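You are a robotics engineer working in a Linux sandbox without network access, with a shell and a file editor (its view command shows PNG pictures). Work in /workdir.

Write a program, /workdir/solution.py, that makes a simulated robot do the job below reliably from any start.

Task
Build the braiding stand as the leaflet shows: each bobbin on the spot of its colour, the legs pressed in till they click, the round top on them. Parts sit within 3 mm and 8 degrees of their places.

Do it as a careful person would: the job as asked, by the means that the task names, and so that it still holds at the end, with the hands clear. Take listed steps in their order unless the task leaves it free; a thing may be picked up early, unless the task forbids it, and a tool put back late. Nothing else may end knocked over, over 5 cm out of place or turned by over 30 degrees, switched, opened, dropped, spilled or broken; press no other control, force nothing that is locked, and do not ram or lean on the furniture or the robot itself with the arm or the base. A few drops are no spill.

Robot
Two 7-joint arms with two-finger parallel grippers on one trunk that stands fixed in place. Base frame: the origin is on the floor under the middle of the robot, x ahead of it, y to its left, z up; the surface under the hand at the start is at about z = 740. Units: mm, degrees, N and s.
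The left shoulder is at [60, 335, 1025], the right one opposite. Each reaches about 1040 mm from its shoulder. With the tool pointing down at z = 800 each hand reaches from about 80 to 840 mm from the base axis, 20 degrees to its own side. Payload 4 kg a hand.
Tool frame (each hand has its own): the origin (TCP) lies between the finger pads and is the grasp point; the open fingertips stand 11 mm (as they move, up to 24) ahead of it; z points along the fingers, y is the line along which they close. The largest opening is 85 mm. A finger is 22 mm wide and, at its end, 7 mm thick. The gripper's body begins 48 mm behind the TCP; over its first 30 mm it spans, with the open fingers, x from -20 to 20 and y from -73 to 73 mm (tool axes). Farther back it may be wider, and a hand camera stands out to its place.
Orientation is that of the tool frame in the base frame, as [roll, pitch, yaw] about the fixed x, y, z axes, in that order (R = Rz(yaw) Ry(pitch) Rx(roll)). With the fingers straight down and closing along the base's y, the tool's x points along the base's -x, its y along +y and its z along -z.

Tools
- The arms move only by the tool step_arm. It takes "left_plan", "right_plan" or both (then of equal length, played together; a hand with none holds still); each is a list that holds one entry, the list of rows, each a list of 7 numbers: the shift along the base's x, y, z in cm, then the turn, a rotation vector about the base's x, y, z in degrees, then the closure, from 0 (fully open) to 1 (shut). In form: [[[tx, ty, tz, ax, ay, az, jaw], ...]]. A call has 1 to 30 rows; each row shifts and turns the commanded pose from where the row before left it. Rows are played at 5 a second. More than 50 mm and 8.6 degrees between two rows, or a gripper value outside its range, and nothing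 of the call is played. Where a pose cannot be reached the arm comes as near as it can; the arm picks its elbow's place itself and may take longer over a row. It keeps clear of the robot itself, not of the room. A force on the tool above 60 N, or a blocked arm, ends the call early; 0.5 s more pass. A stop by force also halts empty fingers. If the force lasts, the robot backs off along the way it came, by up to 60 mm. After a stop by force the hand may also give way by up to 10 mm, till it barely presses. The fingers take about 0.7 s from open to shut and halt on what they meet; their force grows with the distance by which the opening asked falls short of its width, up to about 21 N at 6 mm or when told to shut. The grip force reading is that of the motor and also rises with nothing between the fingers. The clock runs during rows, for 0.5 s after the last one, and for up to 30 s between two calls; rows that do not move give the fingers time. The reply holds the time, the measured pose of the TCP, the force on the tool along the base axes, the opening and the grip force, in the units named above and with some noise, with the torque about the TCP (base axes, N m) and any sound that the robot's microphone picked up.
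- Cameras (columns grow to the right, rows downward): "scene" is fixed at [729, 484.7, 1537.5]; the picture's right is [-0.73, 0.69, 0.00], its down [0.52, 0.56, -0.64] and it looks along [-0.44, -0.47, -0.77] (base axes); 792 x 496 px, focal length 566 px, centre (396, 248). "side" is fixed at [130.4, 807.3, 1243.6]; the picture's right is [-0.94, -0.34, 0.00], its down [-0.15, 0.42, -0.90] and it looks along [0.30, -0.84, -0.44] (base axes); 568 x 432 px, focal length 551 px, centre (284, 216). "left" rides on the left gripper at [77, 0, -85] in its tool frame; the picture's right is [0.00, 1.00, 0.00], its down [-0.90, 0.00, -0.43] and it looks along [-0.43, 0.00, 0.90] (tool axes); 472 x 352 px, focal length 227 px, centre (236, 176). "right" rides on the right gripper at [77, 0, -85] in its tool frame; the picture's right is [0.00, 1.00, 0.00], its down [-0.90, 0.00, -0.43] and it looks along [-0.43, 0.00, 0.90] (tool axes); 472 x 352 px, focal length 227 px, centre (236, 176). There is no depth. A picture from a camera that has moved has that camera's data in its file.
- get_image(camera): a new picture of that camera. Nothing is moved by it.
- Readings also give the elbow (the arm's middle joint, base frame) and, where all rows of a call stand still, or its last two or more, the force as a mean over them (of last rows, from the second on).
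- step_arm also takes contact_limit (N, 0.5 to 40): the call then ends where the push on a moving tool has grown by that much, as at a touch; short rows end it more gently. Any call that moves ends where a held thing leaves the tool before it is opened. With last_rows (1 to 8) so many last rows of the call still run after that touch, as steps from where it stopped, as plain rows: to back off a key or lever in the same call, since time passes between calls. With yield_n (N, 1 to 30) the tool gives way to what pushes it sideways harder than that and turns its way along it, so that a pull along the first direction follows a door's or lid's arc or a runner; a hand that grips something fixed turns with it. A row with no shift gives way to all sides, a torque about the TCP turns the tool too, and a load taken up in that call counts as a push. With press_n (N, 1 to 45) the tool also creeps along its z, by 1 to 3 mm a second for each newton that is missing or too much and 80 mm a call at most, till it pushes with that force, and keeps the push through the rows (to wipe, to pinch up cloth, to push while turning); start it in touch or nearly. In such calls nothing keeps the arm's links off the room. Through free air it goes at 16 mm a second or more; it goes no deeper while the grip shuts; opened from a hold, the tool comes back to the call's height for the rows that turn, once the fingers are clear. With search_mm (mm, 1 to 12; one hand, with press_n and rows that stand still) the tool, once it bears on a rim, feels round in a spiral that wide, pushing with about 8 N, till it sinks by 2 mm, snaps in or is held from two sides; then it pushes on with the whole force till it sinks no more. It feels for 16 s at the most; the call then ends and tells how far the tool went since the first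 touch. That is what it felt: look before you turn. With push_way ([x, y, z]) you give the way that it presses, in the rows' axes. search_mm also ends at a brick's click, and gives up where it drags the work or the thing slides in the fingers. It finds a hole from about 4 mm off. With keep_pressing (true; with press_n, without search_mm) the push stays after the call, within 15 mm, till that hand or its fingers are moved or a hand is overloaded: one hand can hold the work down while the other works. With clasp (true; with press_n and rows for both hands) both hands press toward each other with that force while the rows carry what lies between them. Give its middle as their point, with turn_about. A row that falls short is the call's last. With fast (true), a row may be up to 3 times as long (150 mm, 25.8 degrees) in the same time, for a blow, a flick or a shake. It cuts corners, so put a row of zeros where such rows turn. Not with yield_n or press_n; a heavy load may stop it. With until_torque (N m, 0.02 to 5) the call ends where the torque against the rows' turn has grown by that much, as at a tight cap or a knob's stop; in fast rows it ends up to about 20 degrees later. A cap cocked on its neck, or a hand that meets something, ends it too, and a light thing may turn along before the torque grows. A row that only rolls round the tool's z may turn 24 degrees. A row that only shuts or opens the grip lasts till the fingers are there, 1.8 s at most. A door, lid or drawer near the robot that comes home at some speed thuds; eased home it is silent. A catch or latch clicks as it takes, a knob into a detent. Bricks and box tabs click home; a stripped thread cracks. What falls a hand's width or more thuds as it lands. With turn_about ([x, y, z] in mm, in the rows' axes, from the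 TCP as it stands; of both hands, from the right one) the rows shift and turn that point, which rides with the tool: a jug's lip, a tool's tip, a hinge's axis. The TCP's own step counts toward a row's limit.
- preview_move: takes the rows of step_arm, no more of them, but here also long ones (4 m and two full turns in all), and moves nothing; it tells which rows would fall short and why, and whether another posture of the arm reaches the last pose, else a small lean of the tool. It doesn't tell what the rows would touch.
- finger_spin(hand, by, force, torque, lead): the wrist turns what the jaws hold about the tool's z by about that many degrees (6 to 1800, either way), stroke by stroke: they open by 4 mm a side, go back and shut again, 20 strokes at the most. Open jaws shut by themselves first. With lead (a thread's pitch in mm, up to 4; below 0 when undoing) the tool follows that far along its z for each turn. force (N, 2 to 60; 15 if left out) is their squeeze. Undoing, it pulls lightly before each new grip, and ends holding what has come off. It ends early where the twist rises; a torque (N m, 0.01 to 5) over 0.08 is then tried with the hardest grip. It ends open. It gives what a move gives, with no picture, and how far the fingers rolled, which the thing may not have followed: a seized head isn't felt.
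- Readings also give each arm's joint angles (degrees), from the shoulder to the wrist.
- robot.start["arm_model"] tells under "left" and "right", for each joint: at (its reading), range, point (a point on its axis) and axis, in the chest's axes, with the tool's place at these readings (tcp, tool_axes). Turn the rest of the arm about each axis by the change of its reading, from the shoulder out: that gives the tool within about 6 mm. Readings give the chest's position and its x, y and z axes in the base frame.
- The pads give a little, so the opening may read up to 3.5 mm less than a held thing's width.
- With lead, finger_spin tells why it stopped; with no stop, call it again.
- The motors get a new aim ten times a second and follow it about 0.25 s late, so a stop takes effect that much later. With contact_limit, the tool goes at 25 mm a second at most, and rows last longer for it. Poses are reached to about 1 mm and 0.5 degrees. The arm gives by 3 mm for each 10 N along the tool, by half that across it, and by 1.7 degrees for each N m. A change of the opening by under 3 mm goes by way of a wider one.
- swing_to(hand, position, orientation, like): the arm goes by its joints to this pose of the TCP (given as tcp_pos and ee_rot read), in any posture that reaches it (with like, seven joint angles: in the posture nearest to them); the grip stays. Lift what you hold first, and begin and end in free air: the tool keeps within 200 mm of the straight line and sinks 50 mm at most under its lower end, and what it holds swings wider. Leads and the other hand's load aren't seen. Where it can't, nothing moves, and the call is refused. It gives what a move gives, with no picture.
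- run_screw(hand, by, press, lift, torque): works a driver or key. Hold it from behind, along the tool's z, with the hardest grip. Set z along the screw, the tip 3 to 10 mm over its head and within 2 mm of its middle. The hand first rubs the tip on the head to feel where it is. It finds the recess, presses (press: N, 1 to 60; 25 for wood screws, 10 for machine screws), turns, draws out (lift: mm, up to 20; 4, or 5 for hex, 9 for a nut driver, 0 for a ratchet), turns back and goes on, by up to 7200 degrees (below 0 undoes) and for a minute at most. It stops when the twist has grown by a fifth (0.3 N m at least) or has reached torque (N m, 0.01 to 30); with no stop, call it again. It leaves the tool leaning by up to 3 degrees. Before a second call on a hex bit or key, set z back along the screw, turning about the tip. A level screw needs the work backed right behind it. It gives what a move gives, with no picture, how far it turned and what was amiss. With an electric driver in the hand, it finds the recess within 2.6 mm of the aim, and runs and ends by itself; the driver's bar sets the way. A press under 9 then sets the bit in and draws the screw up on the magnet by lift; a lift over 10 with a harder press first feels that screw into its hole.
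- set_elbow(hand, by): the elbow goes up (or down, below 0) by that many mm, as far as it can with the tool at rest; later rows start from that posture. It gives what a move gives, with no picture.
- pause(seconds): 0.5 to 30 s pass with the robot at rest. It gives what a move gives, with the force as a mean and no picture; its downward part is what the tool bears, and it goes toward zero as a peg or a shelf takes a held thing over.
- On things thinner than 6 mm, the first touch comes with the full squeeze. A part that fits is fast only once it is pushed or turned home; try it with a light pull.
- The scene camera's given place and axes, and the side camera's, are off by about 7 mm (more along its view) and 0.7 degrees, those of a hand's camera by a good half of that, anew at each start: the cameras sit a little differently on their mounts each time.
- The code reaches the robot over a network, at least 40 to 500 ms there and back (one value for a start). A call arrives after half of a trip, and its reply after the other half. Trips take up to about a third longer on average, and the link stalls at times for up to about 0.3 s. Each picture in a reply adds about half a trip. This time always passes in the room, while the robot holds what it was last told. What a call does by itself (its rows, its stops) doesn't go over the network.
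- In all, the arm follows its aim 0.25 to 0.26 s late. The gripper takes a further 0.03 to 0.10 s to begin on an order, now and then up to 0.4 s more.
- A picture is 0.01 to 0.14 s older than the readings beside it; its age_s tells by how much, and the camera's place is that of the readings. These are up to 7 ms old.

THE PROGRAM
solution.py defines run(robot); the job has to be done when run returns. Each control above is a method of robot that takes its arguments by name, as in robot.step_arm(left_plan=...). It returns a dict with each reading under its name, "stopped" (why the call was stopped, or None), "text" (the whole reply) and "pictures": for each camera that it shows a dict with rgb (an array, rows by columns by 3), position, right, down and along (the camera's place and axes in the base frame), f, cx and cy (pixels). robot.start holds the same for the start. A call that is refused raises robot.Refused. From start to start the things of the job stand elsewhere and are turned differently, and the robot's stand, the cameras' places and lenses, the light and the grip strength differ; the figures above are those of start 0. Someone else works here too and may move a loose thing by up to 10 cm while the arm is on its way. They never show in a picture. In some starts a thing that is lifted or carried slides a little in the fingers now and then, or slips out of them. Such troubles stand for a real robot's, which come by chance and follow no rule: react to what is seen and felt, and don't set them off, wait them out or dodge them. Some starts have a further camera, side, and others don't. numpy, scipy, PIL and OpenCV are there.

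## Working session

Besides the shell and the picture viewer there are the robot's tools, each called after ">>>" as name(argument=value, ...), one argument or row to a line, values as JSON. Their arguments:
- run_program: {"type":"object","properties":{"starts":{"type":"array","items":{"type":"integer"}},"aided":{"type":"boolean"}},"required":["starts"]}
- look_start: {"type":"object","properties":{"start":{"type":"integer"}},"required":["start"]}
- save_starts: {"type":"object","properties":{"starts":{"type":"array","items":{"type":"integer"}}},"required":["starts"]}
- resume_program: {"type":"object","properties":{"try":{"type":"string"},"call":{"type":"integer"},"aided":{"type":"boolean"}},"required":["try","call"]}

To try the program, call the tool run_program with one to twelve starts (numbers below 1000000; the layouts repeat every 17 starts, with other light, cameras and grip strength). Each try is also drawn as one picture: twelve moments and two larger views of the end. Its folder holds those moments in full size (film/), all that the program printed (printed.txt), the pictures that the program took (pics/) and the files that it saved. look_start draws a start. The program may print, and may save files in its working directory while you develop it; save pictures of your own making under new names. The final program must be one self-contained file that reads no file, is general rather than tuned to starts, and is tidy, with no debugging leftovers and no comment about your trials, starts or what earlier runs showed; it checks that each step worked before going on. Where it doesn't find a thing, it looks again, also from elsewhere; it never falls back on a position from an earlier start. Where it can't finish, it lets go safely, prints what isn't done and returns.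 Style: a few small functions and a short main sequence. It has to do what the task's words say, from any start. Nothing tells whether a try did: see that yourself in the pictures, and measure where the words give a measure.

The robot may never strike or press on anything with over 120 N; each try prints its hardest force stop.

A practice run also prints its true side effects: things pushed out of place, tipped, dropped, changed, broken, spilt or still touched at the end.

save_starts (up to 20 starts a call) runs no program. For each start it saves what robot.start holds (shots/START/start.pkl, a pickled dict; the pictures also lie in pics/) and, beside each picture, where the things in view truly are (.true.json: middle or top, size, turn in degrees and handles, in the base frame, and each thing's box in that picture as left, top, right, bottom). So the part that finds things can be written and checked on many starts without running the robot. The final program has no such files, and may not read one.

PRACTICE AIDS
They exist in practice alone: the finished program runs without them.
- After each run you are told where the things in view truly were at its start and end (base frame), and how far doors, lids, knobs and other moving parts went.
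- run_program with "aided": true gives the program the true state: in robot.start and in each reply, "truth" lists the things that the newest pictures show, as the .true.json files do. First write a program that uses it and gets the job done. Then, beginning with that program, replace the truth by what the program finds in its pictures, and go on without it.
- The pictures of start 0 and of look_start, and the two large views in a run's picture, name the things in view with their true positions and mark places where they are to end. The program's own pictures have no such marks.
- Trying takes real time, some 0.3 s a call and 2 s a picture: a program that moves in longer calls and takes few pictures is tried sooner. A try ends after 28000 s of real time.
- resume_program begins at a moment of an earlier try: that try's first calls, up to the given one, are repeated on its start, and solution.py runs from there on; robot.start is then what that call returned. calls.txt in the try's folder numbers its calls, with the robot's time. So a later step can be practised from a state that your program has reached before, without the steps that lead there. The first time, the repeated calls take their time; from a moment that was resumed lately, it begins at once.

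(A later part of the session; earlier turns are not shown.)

```bash
cd /workdir; cat dev/a_geometry.py dev/b_shapes.py dev/d_hand.py dev/f_arm.py
```

```text
"""Builds the braiding stand: counterweight, four bobbins, four legs, round top.

Units are mm, degrees and N. Poses are 4 x 4 matrices in the base frame. Things are found by
fitting their shapes to the pictures of the hand cameras, which are calibrated on the stand's base.
"""
import re
from contextlib import suppress
from dataclasses import dataclass, field, replace
from functools import cache, cached_property
from itertools import product

import cv2
import numpy as np
from numpy.linalg import inv, norm
from scipy.spatial.transform import Rotation

UP = np.array([0.0, 0.0, 1.0])
TABLE_Z = 740.0


class Trouble(Exception):
    """A step could not be done."""


class OutOfReach(Trouble):
    """An arm could not keep to its path."""


# ---------------------------------------------------------------- geometry

def unit(v):
    return v / np.maximum(norm(v, axis=-1, keepdims=True), 1e-9)


def pose(at=(0, 0, 0), turn=(0, 0, 0)):
    """The pose with this position and this rotation vector; rows of them give a stack of poses."""
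    T = np.zeros((*np.broadcast_shapes(np.shape(at), np.shape(turn))[:-1], 4, 4))
    T[..., :3, :3] = Rotation.from_rotvec(turn, degrees=True).as_matrix()
    T[..., :3, 3], T[..., 3, 3] = at, 1
    return T


def apply(T, points):
    return np.asarray(points) @ T[:3, :3].T + T[:3, 3]


def spun(T, degrees):
    """T turned about its own z."""
    return T @ pose(turn=UP * degrees)


def raised(T, height):
    return pose(UP * height) @ T


def moved(T, shift=(0, 0, 0), turn=(0, 0, 0), about=(0, 0, 0)):
    """T shifted, and turned about one of its own points; both in the base's axes."""
    pivot = apply(T, about)
    return pose(pivot + shift, turn) @ pose(-pivot) @ T


def difference(A, B):
    """The shift and the rotation vector that lead from A to B."""
    turn = Rotation.from_matrix(B[:3, :3] @ A[:3, :3].T).as_rotvec(degrees=True)
    return B[:3, 3] - A[:3, 3], turn


def pointing(axis, at=(0, 0, 0)):
    """A pose with its z along the axis and its y level."""
    return pose(at, UP * np.degrees(np.arctan2(axis[1], axis[0]))) @ pose(turn=(0, angle(axis, UP), 0))


def heading(T):
    return np.degrees(np.arctan2(T[1, 0], T[0, 0]))


def angle(a, b):
    return np.degrees(np.arccos(np.clip(unit(np.asarray(a)) @ unit(np.asarray(b)), -1, 1)))


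def upright(T):
    return T[2, 2] > 0.9


def circle(radius, count, height=0.0):
    a = np.linspace(0, 2 * np.pi, count, endpoint=False)
    return np.c_[radius * np.cos(a), radius * np.sin(a), np.full(count, height)]


def grid(*axes):
    return np.stack(np.meshgrid(*axes, indexing="ij"), -1).reshape(-1, len(axes)).astype(float)


def box(low, high, step=1e6):
    """The corners of a box; with a step, points that fill it."""
    return grid(*[np.linspace(a, b, int(np.ceil((b - a) / step)) + 1) for a, b in zip(low, high)])


def draw_heights(canvas, blocks, to_pixels):
    """Paints the hull of each block of points with the height of its top, the highest last."""
    for block in sorted(blocks, key=lambda points: points[:, 2].max()):
        hull = cv2.convexHull(np.clip(to_pixels(block), -3000, 3000).round().astype(np.int32))
        cv2.fillConvexPoly(canvas, hull, float(block[:, 2].max()))
    return canvas


DOWN = pose(turn=(0, 180, 0))


# ---------------------------------------------------------------- shapes

@dataclass(eq=False)
class Shape:
    """What a thing looks like, in its own frame: origin in the middle of its foot, z up."""
    profile: list = ()      # (height, radius) of a turned thing
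    rings: list = ()        # round edges: (x, y, height, radius)
    lines: list = ()        # straight edges: (from, to)
    paint: list = ()        # (colour, points on the surface)
    marks: list = ()        # likewise, for the faces that tell it from other things of its colour
    blocks: list = ()       # sets of points whose hulls hold the thing
    symmetry: float = 360   # it looks the same when turned by this much
    detail: float = 2       # points on a round edge for each mm of its radius

    @cached_property
    def hull(self):
        return np.vstack(self.blocks)

    @cached_property
    def middle(self):
        return UP * self.hull[:, 2].max() / 2

    @cached_property
    def fixed_edges(self):
        pieces = [line(a, b) for a, b in self.lines]
        for *centre, radius in self.rings:
            spokes = circle(1, int(np.clip(self.detail * radius, 14, 72)))
            pieces.append(np.c_[centre + radius * spokes, np.cross(UP, spokes)])
        return np.vstack(pieces)

    def outline(self, eye):
        """Points on the edges that are seen from the eye, and the edges' directions there."""
        pieces = [self.fixed_edges]
        for (low, radius), (high, upper_radius) in zip(self.profile, self.profile[1:]):
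            if radius == upper_radius and high - low > 4 and norm(eye[:2]) > 1.2 * radius:
                aside = np.arccos(radius / norm(eye[:2]))
                for a in np.arctan2(eye[1], eye[0]) + np.array([-aside, aside]):
                    x, y = radius * np.cos(a), radius * np.sin(a)
                    pieces.append(line((x, y, low + 1), (x, y, high - 1)))
        edges = np.vstack(pieces)
        edges = edges[self.shows(edges[:, :3], eye)]
        return edges[:, :3], edges[:, 3:]

    def shows(self, points, eye, room=-0.05):
        """Which of the points the thing doesn't hide itself; with room, by a clear angle."""
        if not self.profile:
            return np.ones(len(points), bool)
        steps = np.geomspace(1.5, 60, 18)
        ray = points[:, None] + unit(eye - points)[:, None] * steps[:, None]
        radius = np.interp(ray[..., 2], *np.transpose(self.profile), left=-9, right=-9)
        return (np.hypot(ray[..., 0], ray[..., 1]) > radius + room * np.minimum(steps, 4)).all(1)


def line(a, b):
    """Points along a straight edge, with its direction."""
    way = np.subtract(b, a, dtype=float)
    points = np.linspace(a, b, int(np.clip(norm(way) / 3, 2, 32)))
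    return np.c_[points, np.tile(unit(way), (len(points), 1))]


def rectangle(low, high):
    """The edges of a rectangle that has two of them along y."""
    corners = [low, (low[0], high[1], low[2]), high, (high[0], low[1], high[2])]
    return list(zip(corners, corners[1:] + corners[:1]))


def skin(radius, *heights):
    return np.vstack([circle(radius, 16, height) for height in heights])


def rims(*rings):
    return [(0, 0, height, radius) for height, radius in rings]


def bobbin_shape(colour):
    half = [(0, 16), (2, 18), (7, 18), (9, 15.8)]
    profile = half + [(38 - height, radius) for height, radius in half[::-1]]
    return Shape(profile=profile, rings=rims(*profile, (0, 5.8), (38, 5.8)),
                 paint=[(colour, skin(15.8, 12, 17, 21, 26))], marks=[("wood", skin(11.5, 0, 38))],
                 blocks=[skin(18, 0, 38)], symmetry=0)


WEIGHT = Shape(profile=[(0, 12.7), (1.3, 14), (28, 14), (31, 4.5), (36, 4.5), (38, 8), (47, 8), (48, 7)],
               rings=rims((1.3, 14), (28, 14), (38, 8), (48, 7.2)),
               paint=[("yellow", np.vstack([skin(14, 4, 13, 22), skin(11, 29), skin(8, 42)]))],
               blocks=[skin(14, 0, 30), skin(8, 30, 48)], symmetry=0)
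LEG = Shape(profile=[(0, 6), (14, 6), (14.01, 9), (193, 9), (194, 8), (194.01, 5), (199, 5), (204, 2.8)],
            rings=rims((14, 9), (24.5, 9), (193, 9), (194, 5), (204, 2.8)),
            paint=[("yellow", skin(9, 17, 21)), ("wood", skin(9, 60, 120, 180))],
            marks=[("yellow", skin(9, 17, 21))],
            blocks=[skin(9, low, low + 34) for low in range(0, 204, 34)], symmetry=0, detail=5)

BASE_TOP, PEG_TOP = 20, 42
SPOTS = {"red": (-70, 0), "green": (0, 70), "yellow": (70, 0), "blue": (0, -70)}
HOLES = list(product((-42, 42), repeat=2))
BASE = Shape(rings=[(*at, BASE_TOP, 21.5) for at in SPOTS.values()]
             + [(*at, BASE_TOP, 6.8) for at in HOLES] + rims((BASE_TOP, 15.3)),
             lines=rectangle((-94, -94, BASE_TOP), (94, 94, BASE_TOP)),
             paint=[(colour, circle(19, 12, BASE_TOP) + (*at, 0)) for colour, at in SPOTS.items()],
             blocks=[box((-95, -95, 0), (95, 95, BASE_TOP))]
             + [skin(4, BASE_TOP, PEG_TOP) + (*at, 0) for at in SPOTS.values()])
TOP = Shape(profile=[(0, 75), (14, 75)],
            rings=rims((1, 75), (15.7, 73.5), (14, 23.3)) + [(*at, 18, 3) for at in HOLES],
            paint=[("wood", np.vstack([circle(35, 8, 18), circle(68, 16, 18)]))],
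            blocks=[skin(76, 0, 18)], symmetry=90)

MAT_TOP, BOARD_HALF = 12, np.array([155, 360])
RACK = [(x, y, 18) for y in (200, 260) for x in (20, 90)]
BOARD = Shape(lines=rectangle((-151, -356, MAT_TOP), (151, 356, MAT_TOP))
              + rectangle((0, 175, 32), (110, 285, 32)),
              paint=[("mat", grid([-140, -60, 140], np.linspace(-345, 345, 10), [MAT_TOP]))],
              blocks=[box((*-BOARD_HALF, 0), (*BOARD_HALF, MAT_TOP)), box((0, 175, 0), (110, 285, 32))]
              + [box((-10, y - 6, 0), (140, y + 6, 24)) for y in (-293, -197)])
LEAFLET = Shape(lines=rectangle((0, -210, 0), (135, 210, 265)),
                paint=[("white", grid([3], np.linspace(-200, 200, 20), [6]))],
                blocks=[box((0.51 * low, -210, low), (195, 210, low + 19)) for low in range(0, 265, 19)])


# ---------------------------------------------------------------- the hand and the arm

def hand_boxes(width):
    """The boxes (low and high corner, tool frame) that hold a hand opened this wide."""
    tip = np.interp(width, (0, 36, 51, 70, 85), (24, 22, 20, 16, 11))
    finger = [((-11, 0, tip - 14), (11, 9, tip)), ((-11, 0, tip - 37), (11, 13, tip - 14)),
              ((-18, 0, -48), (18, 32, tip - 37))]
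    fingers = [np.sort(np.add(corners, (0, width / 2, 0)) * (1, side, 1), 0)
               for corners in finger for side in (1, -1)]
    return fingers + [((-20, -70, -90), (20, 70, -48)), ((-56, -20, -125), (100, 20, -80)),
                      ((-45, -48, -175), (82, 48, -122)), ((-40, -40, -360), (40, 40, -88))]


@cache
def hand_points(width):
    return np.vstack([box(low, high, 14 if low[2] > -50 else 21) for low, high in hand_boxes(width)])


# ---------------------------------------------------------------- moving an arm

def posture(side, poses):
    """The wrist's distance from the shoulder, its bend and its roll, with the elbow up."""
    y, z, at = np.moveaxis(poses[..., :3, 1:], -1, 0)
    span = at - 310 * z - (60, 335 * side, 1025)
    reach, way = norm(span, axis=-1, keepdims=True), unit(span)
    along = (421 ** 2 - 314 ** 2 + reach ** 2) / (2 * reach)
    elbow = along * way + np.sqrt(np.maximum(421 ** 2 - along ** 2, 0)) * unit(UP - way[..., 2:] * way)
    forearm = unit(span - elbow)
    hinge = np.cross(forearm, z)
    roll = np.arctan2((np.cross(y, hinge) * z).sum(-1), -(y * hinge).sum(-1))
    return reach[..., 0], np.degrees(np.arccos((forearm * z).sum(-1))), np.degrees(roll)


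def range_used(side, poses):
    """For each limit of the arm: 0 in an easy posture, 1 at the limit."""
    reach, bend, roll = posture(side, poses)
    return np.array([(reach - 640) / 80, (360 - reach) / 90, (bend - 95) / 17, (50 - bend) / 32,
                     (abs(roll) - 110) / 45]).clip(0)


def strain(side, poses):
    used = range_used(side, poses)
    return np.where(used.max(0) < 1, 2 * (used ** 2).sum(0), np.inf)


def between(A, B, twist=0.0, step=40, detour=0.0):
    """Even steps from A to B, which roll the tool the way round that comes nearest to twist."""
    swing = unit(np.cross(A[:3, 2], B[:3, 2])) * angle(A[:3, 2], B[:3, 2])
    roll = heading(inv(moved(A, turn=swing)) @ B)
    roll += 360 * round((twist - roll) / 360)
    shift = B[:3, 3] - A[:3, 3]
    t = np.linspace(0, 1, int(max(norm(shift) + detour, 5 * np.hypot(norm(swing), roll)) / step) + 2)[:, None]
    return pose(A[:3, 3] + t * shift, t * swing) @ pose(-A[:3, 3]) @ A @ pose(turn=t * roll * UP)


class Arm:
    def __init__(self, robot, name, scene):
        self.robot, self.name, self.scene = robot, name, scene
        self.side = 1 if name == "left" else -1
        self.reading, self.lens = robot.start, Lens()
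        self.opening = 85
        self.load = self.origin = None      # the part in the hand, and where it was taken from
        self.grasp = self.grip = None       # how it is held, and its pose in the tool frame

    def read(self, name):
        return self.reading[f"{self.name}_{name}"]

    @property
    def pose(self):
        turn = Rotation.from_euler("xyz", self.read("ee_rot"), degrees=True)
        return pose(self.read("tcp_pos"), turn.as_rotvec(degrees=True))

    @property
    def roll(self):
        """As posture() has it; past a half turn, the joint tells which way round the wrist has gone."""
        roll = posture(self.side, self.pose)[2]
        return roll + 360 * round((self.side * self.read("joint angles")[6] - roll) / 540)

    def call(self, control, **arguments):
        try:
            reply = getattr(self.robot, control)(**arguments)
        except self.robot.Refused as refusal:
            raise Trouble(f"{control} was refused: {refusal}") from refusal
        if self.load and self.load.shape is LEG and "snap" in reply["text"]:
            self.load.clicked = True
        return reply

    def plan(self, path):
        """The path as the rows of a call."""
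        steps = [difference(A, B) for A, B in zip(path, path[1:])]
        rows = [[*(shift / 10).tolist(), *turn.tolist(), 1 - self.opening / 85] for shift, turn in steps]
        return {f"{self.name}_plan": [rows]}

    def play(self, path, **options):
        """Moves along the path, as near to it as the arm can, and tells whether a touch ended the move."""
        for _ in range(12):
            path = [path[0], *(T for A, B in zip(path, path[1:]) for T in between(A, B)[1:])]
            played = path[:30] + path[:30][-1:]
            self.reading = self.call("step_arm", **self.plan(played), **options)
            self.check_load()
            if self.reading["stopped"] and not options:
                raise Trouble(self.reading["stopped"])
            short = re.search(r"out of reach.*?row (\d+)", self.reading["text"])
            last = min(int(short[1]), 29) if short else 29
            if short and norm(difference(self.pose, played[last])[0]) > 40:
                break
            if self.reading["stopped"] or len(path) <= last + 1:
                return bool(self.reading["stopped"])
            path = [self.pose, *path[last + 1:]]
        raise OutOfReach(f"the {self.name} hand doesn't reach that far")

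    def check_load(self):
        part = self.load
        if part:
            part.pose = self.pose @ self.grip
            if "left the tool" in self.reading["text"] or self.read("gripper_width") < self.grasp.width - 7:
                part.lost, self.load = True, None
                self.reading = self.call("step_arm", **self.plan([self.pose] * 4))      # lets the fingers shut
                raise Trouble(f"the {part.name} slipped out of the fingers")

    def go(self, T, **options):
        return self.play(between(self.pose, T), **options)

    def set_opening(self, width):
        self.opening = min(width, 85)
        self.play([self.pose] * 4)

    def press(self, force, **options):
        self.play([self.pose] * 6, press_n=force, push_way=[0, 0, -1], **options)

    def body(self):
        """Points of the hand and of what it holds, in the tool frame."""
        points = hand_points(self.read("gripper_width"))
        return np.vstack([points, apply(self.grip, self.load.shape.hull)]) if self.load else points

    def route(self, goal, start=None):
        """Paths up, across and down to the goal, straight or round a corner, whichever is least toil."""
        start, roll = (self.pose, self.roll) if start is None else (start, posture(self.side, start)[2])
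        twist = posture(self.side, goal)[2] - roll
        low = self.load and not any(thing.lost for thing in self.scene.things)
        relief = self.scene.relief(self.load, least=MAT_TOP if low else 50, cushion=14 if self.load else 6)
        a, b, body, best = start[:2, 3], goal[:2, 3], self.body(), (np.inf, None, 0)
        aside = np.vstack([circle(radius, 8) for radius in (60, 120, 220)])[:, :2]
        for corner in [a, *(centre + shift for centre in (a, (a + b) / 2, b) for shift in aside)]:
            marks = np.cumsum([0, norm(corner - a), norm(b - corner)])
            if marks[2] < best[0]:
                path = between(start, goal, twist, 12, marks[2] - norm(b - a))
                along = np.linspace(0, marks[2], len(path))
                path[:, :2, 3] = np.transpose([np.interp(along, marks, c) for c in zip(a, corner, b)])
                path[:, 2, 3] = self.heights(path[:, 2, 3], relief.overlap(path, body, 14) + 14, along)
                cost = self.toil(np.array([start, *path, goal])) * (1.12 if marks[1] else 1)
                if cost < best[0]:
                    best = cost, path, np.searchsorted(along, marks[1])
        _, path, bend = best
        stride = 2 if self.load else 3
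        pieces = [[start, path[0]], [*path[:bend:stride], path[bend]],
                  [*path[bend:-1:stride], path[-1]], [path[-1], goal]]
        return [piece for piece in pieces if np.abs(piece[-1] - piece[0]).max() > 0.01]

    def heights(self, straight, rise, along):
        """Ramps over what is in the way. A load is kept low, so that it comes to no harm if it falls."""
        dip = 2 * np.minimum(along, along[::-1]) if self.load else 0
        return (straight + np.maximum(rise, -dip) - 1.5 * (abs(along - along[:, None]) - 20).clip(0)).max(1)

    def toil(self, path):
        """A path's length, and more for nearing the arm's limits, or for carrying high or near the edge."""
        steps = norm(np.diff(path[:, :3, 3], axis=0), axis=1)
        if self.load:
            at = apply(inv(self.scene.board.pose), (path[1:] @ self.grip)[:, :3, 3])
            steps *= 1 + ((at[:, 2] - MAT_TOP) / 45) ** 2
            steps *= 1 + (abs(at[:, :2]) - BOARD_HALF + 65).clip(0).sum(1) / 30
        return steps.sum() * (1 + 4 * norm((range_used(self.side, path).max(1) - 0.8).clip(0)))

    def travel(self, goal):
        for path in self.route(goal):
            self.play([self.pose, *path[1:]])

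    def travel_toward(self, goal):
        with suppress(OutOfReach):
            self.travel(goal)

    def is_at(self, T):
        return norm(self.pose[:3, 3] - T[:3, 3]) < 10

    def twisted(self):
        """Whether the shoulder has wound up or the wrist has flipped over."""
        joints = self.read("joint angles")
        return abs(joints[2]) > 60 or joints[5] < 0

    def park(self):
        """Goes high up to its own side; by its joints, if they have twisted or don't let it get there."""
        roll, place = np.clip(self.roll, -110, 110), pose((450, 560 * self.side, 1110)) @ DOWN
        place = spun(place, roll - posture(self.side, place)[2])
        if not self.is_at(place):
            self.travel_toward(place)
        if self.twisted() or not self.is_at(place):
            angles = Rotation.from_matrix(place[:3, :3]).as_euler("xyz", degrees=True)
            with suppress(Trouble):
                self.go(raised(self.pose, place[2, 3] - self.pose[2, 3]))
                self.reading = self.call("swing_to", hand=self.name, position=place[:3, 3].tolist(),
                                         orientation=angles.tolist(),
                                         like=[-30, 20, 0, 75, 0, 85, float(self.side * roll)])

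    def can_reach(self, goal, via=None):
        pieces = self.route(goal) if via is None else self.route(via) + self.route(goal, via)
        path = np.vstack([[self.pose], *(piece[1:] for piece in pieces), [goal]])
        path = path[np.linspace(0, len(path) - 1, min(len(path), 31)).round().astype(int)]
        return "short" not in self.call("preview_move", **self.plan(path))["text"]

    def aimed(self, target, distance, way, roll):
        """The pose, with the tool along way and this roll, whose camera sees the target from that far."""
        T = pointing(way)
        for _ in range(3):
            T[:3, 3] = target - T[:3, :3] @ (distance * np.array([-0.2, 0, 0.98]) + (77, 0, -85))
            T = spun(T, roll - posture(self.side, T)[2])
        return T

    def look(self):
        picture = self.call("get_image", camera=self.name)["pictures"][self.name]
        boxes = hand_boxes(self.read("gripper_width"))[:7]
        return View(picture, self.lens, [apply(self.pose, box(*corners)) for corners in boxes])
```

```bash
cd /workdir; cat dev/c_vision.py dev/e_scene.py
```

```text
# ---------------------------------------------------------------- pictures

COLOURS = {"red": [(-25, 18, 0.5, 1)], "yellow": [(30, 65, 0.5, 1)], "green": [(75, 165, 0.3, 1)],
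           "blue": [(212, 270, 0.3, 1)], "wood": [(28, 100, 0.08, 0.45), (28, 44, 0.45, 0.7)],
           "mat": [(160, 225, 0.07, 0.4)], "white": [(-60, 300, 0, 0.17)]}      # ranges of hue and saturation


@dataclass
class Lens:
    """A camera's errors: where it sits in its given frame, and its colour cast."""
    mount: np.ndarray = field(default_factory=pose)
    cast: np.ndarray = field(default_factory=lambda: np.ones(3))


class View:
    """A hand camera's picture; hand holds the blocks of the hand that took it."""

    def __init__(self, picture, lens, hand):
        self.rgb = picture["rgb"].astype(np.float32)
        self.image = cv2.GaussianBlur(self.rgb, (0, 0), 0.7)
        self.focus, self.centre = picture["f"], np.array([picture["cx"], picture["cy"]]) - 0.5
        axes = Rotation.from_matrix(np.transpose([picture[k] for k in ("right", "down", "along")]))
        self.given = pose(picture["position"], axes.as_rotvec(degrees=True))
        self.lens, self.hand = lens, hand
        self.prepare([])

    def prepare(self, blocks):
        """Sorts the pixels by colour, and notes up to which height the hand or the blocks hide things."""
        blank = np.zeros(self.image.shape[:2], np.float32)
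        cover = draw_heights(blank.copy(), blocks, self.project)
        cover[draw_heights(blank, self.hand, self.project) > 0] = np.inf
        self.cover = cv2.dilate(cover, np.ones((3, 3)))
        hue, saturation, _ = cv2.split(cv2.cvtColor(np.float32(self.rgb / self.lens.cast), cv2.COLOR_RGB2HSV))
        hue = (hue + 60) % 360 - 60
        self.coloured = {name: np.any([(hue >= h0) & (hue < h1) & (saturation >= s0) & (saturation <= s1)
                                       for h0, h1, s0, s1 in ranges], 0) for name, ranges in COLOURS.items()}

    @cached_property
    def edge_distance(self):
        """For eight directions, each pixel's distance from the nearest edge of that direction."""
        slopes = [cv2.Sobel(32 * np.sqrt(self.image), -1, *order) for order in ((1, 0), (0, 1))]
        strongest = np.hypot(*slopes).argmax(2)[..., None]
        dx, dy = [np.take_along_axis(slope, strongest, 2)[..., 0] for slope in slopes]
        edge = cv2.Canny(np.int16(dx), np.int16(dy), 30, 55, L2gradient=True) > 0
        way = np.arctan2(dy, dx) * 8 / np.pi
        return np.array([cv2.distanceTransform(np.uint8(~edge | (abs((way - k + 4) % 8 - 4) > 1)),
                                               cv2.DIST_L2, 3) for k in range(8)])

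    @property
    def eye(self):
        return apply(self.given, self.lens.mount[:3, 3])

    def project(self, points):
        camera = self.given @ self.lens.mount
        local = (points - camera[:3, 3]) @ camera[:3, :3]
        return self.focus * local[..., :2] / np.maximum(local[..., 2:], 1.0) + self.centre

    def pixels(self, points):
        """Rows and columns of the points, and which of them are in sight."""
        u, v = np.moveaxis(self.project(points).round().astype(int), -1, 0)
        rows, columns = self.cover.shape
        inside = (u > 2) & (u < columns - 3) & (v > 2) & (v < rows - 3)
        at = v * inside, u * inside
        return at, inside & (points[..., 2] > self.cover[at] - 4)

    def across(self, points, directions):
        """Unit vectors in the picture that are square to these edges."""
        along = unit(self.project(points + 0.1 * directions) - self.project(points))
        return along[:, ::-1] * (1, -1)


def match_edges(view, shape, T, reach):
    """For the shape's edge points: the point, the picture's edge within reach (px), its normal."""
    points, directions = shape.outline(apply(inv(T), view.eye))
    seen = view.pixels(apply(T, points))[1]
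    points, directions = points[seen], directions[seen]
    if not len(points):
        return points, np.zeros((0, 2)), np.zeros((0, 2))
    start = view.project(apply(T, points))
    normal = view.across(apply(T, points), directions @ T[:3, :3].T)
    steps = np.arange(-reach - 1.25, reach + 1.3, 0.5)
    strips = (start[:, None] + steps[:, None] * normal[:, None]).astype(np.float32)
    colours = cv2.remap(view.image, strips, None, cv2.INTER_CUBIC, borderMode=cv2.BORDER_REPLICATE)
    contrast = norm(colours[:, 3:] - colours[:, :-3], axis=2)
    before, here, after = contrast[:, :-2], contrast[:, 1:-1], contrast[:, 2:]
    offsets = steps[1:-4] + 0.75
    merit = here * (here >= np.maximum(np.maximum(before, after), 7)) * np.exp(-(offsets / reach) ** 2)
    best = np.arange(len(points)), merit.argmax(1)
    fine = 0.25 * (before - after)[best] / np.minimum((before + after - 2 * here)[best], -1e-3)
    found = merit[best] > 0
    return points[found], (start + (offsets[best[1]] + fine)[:, None] * normal)[found], normal[found]


def misses(views, matches, T):
    """How far (px) the shape's edges at pose T are from the edges matched to them."""
    return np.concatenate([((view.project(apply(T, points)) - edge) * normal).sum(1)
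                           for view, (points, edge, normal) in zip(views, matches)])


def solve(residuals, count, scale):
    """Robust least squares for parameters that are each expected to lie within about 1."""
    x = np.zeros(count)
    for _ in range(6):
        r = residuals(x)
        J = np.transpose([residuals(x + step) - r for step in 1e-3 * np.eye(count)]) / 1e-3
        weighted = J.T / (1 + (r / scale) ** 2) / (1.5 + scale) ** 2
        x -= np.linalg.solve(weighted @ J + np.eye(count), weighted @ r + x)
    return x


def fit(shape, T, views, spread, axes=np.eye(3), reaches=(4, 2.5, 1.5)):
    """The pose near T that suits the pictures best.

    spread tells how far it may shift (mm) along and turn (degrees) about each of the axes.
    """
    def varied(x):
        step = x * spread
        return moved(T, axes @ step[:3], axes @ step[3:], shape.middle)

    best = T
    for reach in reaches:
        matches = [match_edges(view, shape, best, reach) for view in views]
        best = varied(solve(lambda x: misses(views, matches, varied(x)), 6, reach / 3))
    return best


def calibrate(lens, views, bases):
    """Sets the lens's mount so that all views show one base; gives that base's pose."""
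    first = bases[0]

    def varied(x):
        step = x * (4, 4, 6, 0.5, 0.5, 0.5, 8, 8, 8, 0.3, 0.3, 2)
        lens.mount = pose(step[:3], step[3:6])
        return moved(first, step[6:9], step[9:])

    for reach in (2.5, 2, 1.5):
        matches = [match_edges(view, BASE, base, reach) for view, base in zip(views, bases)]
        bases = [varied(solve(lambda x: misses(views, matches, varied(x)), 12, reach / 3))] * len(views)
    return bases[0]


def colour_cast(views, base):
    """The camera's tint, from the red, green and blue spots, which add up to a known near-grey."""
    spots = [apply(base, circle(14, 8, BASE_TOP) + (*SPOTS[colour], 0)) for colour in ("red", "green", "blue")]
    total = sum(np.median(np.vstack([view.image[view.pixels(spot)[0]] for view in views]), 0)
                for spot in spots) / (1.05, 1, 1.08)
    return total / total.mean()


def likeness(shape, T, views, shifts=np.zeros((1, 3)), slack=0.0):
    """For each shift of T, how well the pictures show the shape's edges and paint there: 0 to 1."""
    edges, paint, marks = np.zeros((3, 2, len(shifts)))
    for view in views:
        eye = apply(inv(T), view.eye)
        points, directions = (array[::2 if slack else 1] for array in shape.outline(eye))
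        normal = view.across(apply(T, points), directions @ T[:3, :3].T)
        way = np.round(np.arctan2(normal[:, 1], normal[:, 0]) * 8 / np.pi).astype(int) % 8
        at, seen = view.pixels(apply(T, points) + shifts[:, None])
        tolerance = 1 + (slack + 0.6) * view.focus / norm(eye - shape.middle)
        near = np.clip(1.5 - view.edge_distance[(way, *at)] / tolerance, 0, 1)
        edges += (near * seen).sum(1), seen.sum(1)
        for tally, faces in ((paint, shape.paint), (marks, shape.marks)):
            for colour, points in faces:
                at, seen = view.pixels(apply(T, points[shape.shows(points, eye, 0.35)]) + shifts[:, None])
                tally += (view.coloured[colour][at] & seen).sum(1), seen.sum(1)
    colouring = (paint[0] + 0.5) / (paint[1] + 1) * (marks[0] + 2) / (marks[1] + 2)
    return edges[0] / (edges[1] + 10) * np.sqrt(colouring)


def search(shape, views, guesses, extent, step, spread, axes=np.eye(3)):
    """The best pose within the extent (mm along the axes) of any of the guesses, and its likeness."""
    shifts = box(np.negative(extent), extent, step) @ axes.T
    scores = [likeness(shape, T, views, shifts, step / 2) for T in guesses]
    ranked = sorted(zip(scores, guesses), key=lambda pair: -pair[0].max())
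    fits = [fit(shape, moved(T, shifts[score.argmax()]), views, spread, axes) for score, T in ranked[:5]]
    return max(((T, likeness(shape, T, views)[0]) for T in fits), key=lambda pair: pair[1])


def steady(near, far, margin=0.08):
    """Of two fits, the near one, unless the far one is clearly better."""
    return far if far[1] > near[1] + margin else near


def patches(colour, views, places, count=7):
    """Those of the places at which the pictures agree best on this colour."""
    votes, voters = np.zeros((2, len(places)))
    for view in views:
        at, seen = view.pixels(places)
        votes += seen * np.sqrt(cv2.blur(np.float32(view.coloured[colour]), (11, 11)).clip(0)[at])
        voters += seen
    votes /= voters + 1
    found = []
    while len(found) < count and votes.max() > 0.05:
        found.append(places[votes.argmax()])
        votes[norm(places - found[-1], axis=1) < 30] = 0
    return found


# ---------------------------------------------------------------- what stands where

FLAT, FREE = (8, 8, 2, 0.1, 0.1, 3), (6, 6, 5, 8, 8, 8)     # how far a fit may move a thing
GLIMPSED, SEEN, SURE, PLAIN = 0.2, 0.3, 0.45, 0.57          # grades of likeness
LEANS = (0, 15, -15, 25, -25, 35, -35, 45, -45, 55, -55, 75, -75, 90, -90)


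@dataclass(eq=False)
class Grasp:
    """A way to hold a part."""
    pose: np.ndarray        # of the tool, in the part's frame
    width: float            # between the pads
    opening: float          # of the fingers as they come and go
    cost: float


def grasps(width, heights, leans=LEANS, offsets=(0,), rolls=(0,), depths=(10, 16, 19, 24)):
    """Grasps at these heights on a part's axis; the tool leans to the axis, or rolls to take the part's ends."""
    return [Grasp(pose((0, offset, height), (roll, lean, 0)) @ DOWN @ pose(UP * -depth), width, width + spare,
                  depth / 4 + abs(height - heights[0]) / 6 + (abs(lean) + abs(roll)) / 10 - spare / 2)
            for height, lean, offset, roll, depth in product(heights, leans, offsets, rolls, depths)
            for spare in (14, 8)
            if depth < 24 or 30 < lean < 60 or roll]


@dataclass
class Kind:
    """How a part is handled."""
    entry: float            # how far it goes into or onto its place
    held: float             # the height at which it is mostly held
    grasps: list


WEIGHT_KIND = Kind(8, 24, grasps(28, (24, 20)) + grasps(48, [24], [0], rolls=(90, -90), depths=(10, 16, 19)))
BOBBIN_KIND = Kind(22, 16, grasps(36, (16, 19, 22, 28)) + grasps(38, [19], [0], rolls=(90, -90)))
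LEG_KIND = Kind(14, 160, grasps(18, (160, 175)) + grasps(18, (100, 75, 125, 50, 30), (90, -90)))
TOP_KIND = Kind(10, 9, grasps(55, (2, 14), (0, 12, -12), (47.5, -47.5)))


@dataclass(eq=False)
class Thing:
    name: str
    shape: Shape
    kind: Kind = None
    seat: np.ndarray = None     # where it is to end, in the frame of the stand's base
    pose: np.ndarray = None     # where it last was
    missed: np.ndarray = None   # the tool's pose at a grasp that has just failed
    lost: bool = True           # it has to be looked for
    clicked: bool = False
    done: bool = False

    @property
    def middle(self):
        return apply(self.pose, self.shape.middle)

    def variants(self):
        """Other poses that look much like the thing's own."""
        if self.shape is BASE:
            return [spun(self.pose, turn) for turn in range(-6, 7, 2)]
        if self.shape is TOP:
            return [spun(self.pose, turn) for turn in range(-45, 45, 3)]
        tilts = np.array([1, 2, 3]) * (1.5 if self.shape is LEG else 10)
        return [moved(self.pose, turn=tilt * self.pose[:3, :3] @ way, about=self.shape.middle)
                for tilt in tilts for way in circle(1, 8)]


class Relief:
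    """The heights of what stands on the table."""

    def __init__(self, blocks, floor):
        heights = draw_heights(np.zeros((1000, 700), np.float32), blocks, self.cells)
        self.heights = {0: np.maximum(heights, np.float32(floor))}

    @staticmethod
    def cells(points):
        return np.clip((points[..., :2] + (300, 1000)) / 2, 0, (699, 999))

    def under(self, points, margin=0):
        """The greatest height within the margin of each point."""
        if margin not in self.heights:
            disc = cv2.getStructuringElement(cv2.MORPH_ELLIPSE, (margin + 1, margin + 1))
            self.heights[margin] = cv2.dilate(self.heights[0], disc)
        column, row = np.moveaxis(self.cells(points).round().astype(int), -1, 0)
        return self.heights[margin][row, column]

    def bridge(self, place, way, along):
        """The slope, and the height at the place, of a rod that comes to rest over these distances from it."""
        slopes = np.linspace(-0.7, 0.7, 41).round(3)
        levels = (self.under(place + along[:, None] * way, 2) - slopes[:, None] * along).max(1)
        lowest = np.argmin(levels + slopes * along.mean())
        return slopes[lowest], levels[lowest]

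    def overlap(self, poses, body, margin):
        """How deep the body's points reach into the relief at each of the poses."""
        points = body @ poses[:, :3, :3].transpose(0, 2, 1) + poses[:, None, :3, 3]
        return (self.under(points, margin) - points[..., 2]).max(1)


class Scene:
    def __init__(self):
        self.base, self.board = Thing("base", BASE), Thing("board", BOARD)
        self.leaflet = Thing("leaflet", LEAFLET)
        self.weight = Thing("counterweight", WEIGHT, WEIGHT_KIND, pose(UP * 12))
        self.bobbins = [Thing(f"{colour} bobbin", bobbin_shape(colour), BOBBIN_KIND, pose((*at, BASE_TOP)))
                        for colour, at in SPOTS.items()]
        self.legs = [Thing(f"leg {n}", LEG, LEG_KIND) for n in range(1, 5)]
        self.top = Thing("round top", TOP, TOP_KIND, pose(UP * 200))
        self.things = [self.base, self.board, self.leaflet, self.top, *self.legs, *self.bobbins, self.weight]

    @property
    def parts(self):
        """In the leaflet's order."""
        return [self.weight, *self.bobbins, *self.legs, self.top]

    def to_do(self):
        return [part for part in self.parts if not part.done]

    def place_of(self, part):
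        return self.base.pose @ part.seat

    def blocks(self, *without):
        return [apply(thing.pose, block) for thing in self.things
                if thing.pose is not None and thing not in without for block in thing.shape.blocks]

    def relief(self, *without, least=0, cushion=0):
        """The heights of all other things; those over the mat's are raised by the cushion.

        As long as the tall things aren't found, they are taken to stand everywhere.
        """
        if self.board.lost or self.leaflet.lost:
            return Relief([], TABLE_Z + 275)
        table = self.board.pose[2, 3]
        return Relief([block + UP * cushion * (block[:, 2].max() > table + MAT_TOP + 5)
                       for block in self.blocks(*without)], table + least)

    def move(self, thing, T):
        """Notes where a thing is; what has been built goes with the base."""
        thing.pose, thing.lost = T, False
        for part in self.parts:
            if part.done:
                part.pose = self.place_of(part)

    def prepare(self, views, thing):
        blocks = self.blocks(thing, self.board)
        for view in views:
            view.prepare(blocks)

    def confirm(self, thing, views):
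        """Looks for a thing where it was thought to be, and tells whether it is there."""
        self.prepare(views, thing)
        T, score = self.refine(thing, views)
        if score < PLAIN:
            T, score = steady((T, score), self.refine(replace(thing, pose=T), views), 0.03)
        thing.lost = score < SEEN
        if not thing.lost:
            self.move(thing, T)
        return not thing.lost

    def review(self, views, part):
        """Notes whether the part's loose neighbours have been moved, as far as the pictures show them."""
        for thing in [self.base, self.top, self.weight, *self.bobbins]:
            if thing is not part and not thing.done:
                self.prepare(views, thing)
                in_sight = max(view.pixels(apply(thing.pose, thing.shape.hull))[1].mean() for view in views)
                if in_sight > 0.4 and likeness(thing.shape, thing.pose, views, slack=2)[0] < GLIMPSED:
                    T, score = self.find(thing, views)
                    thing.lost = True
                    if score > SURE:
                        self.move(thing, T)

    def refine(self, thing, views):
        """The pose near the thing's own that suits the pictures, and its likeness."""
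        shape, T = thing.shape, thing.pose
        if shape is BASE:
            return steady(search(shape, views, [T], (0, 0, 0), 3, (2, 2, 0.5, 0.05, 0.05, 1)),
                          search(shape, views, thing.variants(), (12, 12, 0), 3, FLAT))
        others = search(shape, views, thing.variants(), (9, 9, 6), 3, FREE)
        return others if shape is TOP else steady(search(shape, views, [T], (9, 9, 6), 3, FREE), others)

    def find(self, thing, views):
        """The thing's likeliest pose anywhere in the pictures, and its likeness."""
        self.prepare(views, thing)
        others, best = self.relief(thing, self.top), (None, 0)

        def has_room(T):
            middle = apply(T, thing.shape.middle)
            return not thing.kind or others.under(middle) < middle[2] + 6

        for guesses, extent, step in self.hunches(thing, views):
            guesses = list(filter(has_room, guesses))
            if guesses:
                T, score = search(thing.shape, views, guesses, (*extent, 0), step, FREE if thing.kind else FLAT)
                if score > best[1] and has_room(T):
                    best = T, score
            if best[1] > PLAIN:
                break
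        if thing.kind and best[1]:
            best = self.refine(replace(thing, pose=best[0]), views)
        return (self.top_end_up(thing, best[0]), best[1]) if thing in self.bobbins and best[1] else best

    def hunches(self, thing, views):
        """Poses at which to seek a thing, the likeliest kind first; how far round them; in which steps."""
        places = box((150, -950, TABLE_Z + 28), (1000, 950, TABLE_Z + 28), 5)
        is_near = (abs(places[:, :2]) <= (850, 650)).all(1)
        near, far = places[is_near], places[~is_near]
        if thing is self.base:
            yield [pose((*place[:2], TABLE_Z + MAT_TOP), UP * turn) @ pose((70, 0, 0))
                   for place in patches("red", views, near) for turn in range(0, 360, 6)], (18, 18), 6
        elif thing is self.board:
            yield [spun(raised(self.base.pose, -MAT_TOP), turn) for turn in range(-35, 36, 5)], (140, 140), 12
        elif thing is self.leaflet:
            yield [pose((680, 0, TABLE_Z), UP * turn) for turn in range(-35, 36, 5)], (220, 300), 16
        elif thing is self.top:
            yield [self.place_of(thing)], (20, 20), 4
            yield [raised(self.board.pose, height) for height in (24, MAT_TOP, 0)], (225, 450), 9
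        else:
            if thing in self.legs:
                tilts = np.vstack([circle(0, 1), circle(6, 8), circle(12, 16)])
                yield [self.board.pose @ pose(hole, tilt) for hole in RACK for tilt in tilts], (4, 4), 4
            yield [] if thing.seat is None else [self.place_of(thing)], (12, 12), 4
            for region in (near, near + 20 * UP, near + 42 * UP, far - 10 * UP):
                yield self.rests(thing, views, region), (12, 12), 4

    def rests(self, part, views, places):
        """The ways in which a small part can stand, lie or lean at those places where its colour shows."""
        colour, painted = part.shape.paint[0]
        (radius, _, length), height = part.shape.hull.max(0), painted[:, 2].mean()
        ground = self.relief(*self.parts, self.leaflet)
        props = self.relief(part, self.top, self.leaflet, *self.legs)
        poses = []
        for place in patches(colour, views, places[self.relief(part, self.top).under(places) < places[:, 2] + 6]):
            levels = np.unique(ground.under(place + circle(15, 6)))
            poses += [pose((*place[:2], level)) for level in levels]
            for way in circle(1, 72 if part.shape is LEG else 18):
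                leaning = props.bridge(place, way, np.linspace(0, length, 40) - height)
                for slope, level in {leaning, *((0, level) for level in levels)}:
                    axis = unit(way + slope * UP)
                    poses.append(pointing(axis, (*place[:2], level + radius * np.hypot(1, slope)) - height * axis))
        return poses

    def top_end_up(self, bobbin, T):
        """A bobbin's ends look alike. Its top is the upper end, else as before, else away from the board."""
        middle = bobbin.shape.middle
        outward = self.board.pose[:3, :3] @ (apply(inv(self.board.pose) @ T, middle) / (*BOARD_HALF, np.inf)) ** 9
        top = unit(outward) if bobbin.pose is None else bobbin.pose[:3, 2]
        return T if T[:3, 2] @ (top + 2 * UP) > 0 else moved(T, turn=180 * T[:3, 1], about=middle)

    def settled(self, part):
        """The part's pose with its y level; made upright or level, and set on the ground, if it nearly is."""
        height, axis = part.kind.held, part.pose[:3, 2]
        held = apply(part.pose, UP * height)
        if angle(axis, UP) < 10:
            axis = UP
        elif abs(axis[2]) < 0.05:
            axis = unit(axis * (1, 1, 0))
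        T = pointing(axis, held - height * axis)
        gap = self.relief(*self.parts).under(held) - apply(T, part.shape.hull)[:, 2].min()
        return raised(T, gap) if abs(gap) < 5 else T

    def in_place(self, part):
        """Whether the part is seen down in its seat, which leaves it less play than is allowed."""
        off, doubt = inv(self.place_of(part)) @ part.pose, max(part.kind.entry / 2, 5)
        shift = apply(off, part.shape.middle) - part.shape.middle
        return norm(shift[:2]) < doubt and abs(shift[2]) < doubt and angle(off[:3, 2], UP) < 1.5 * doubt
```

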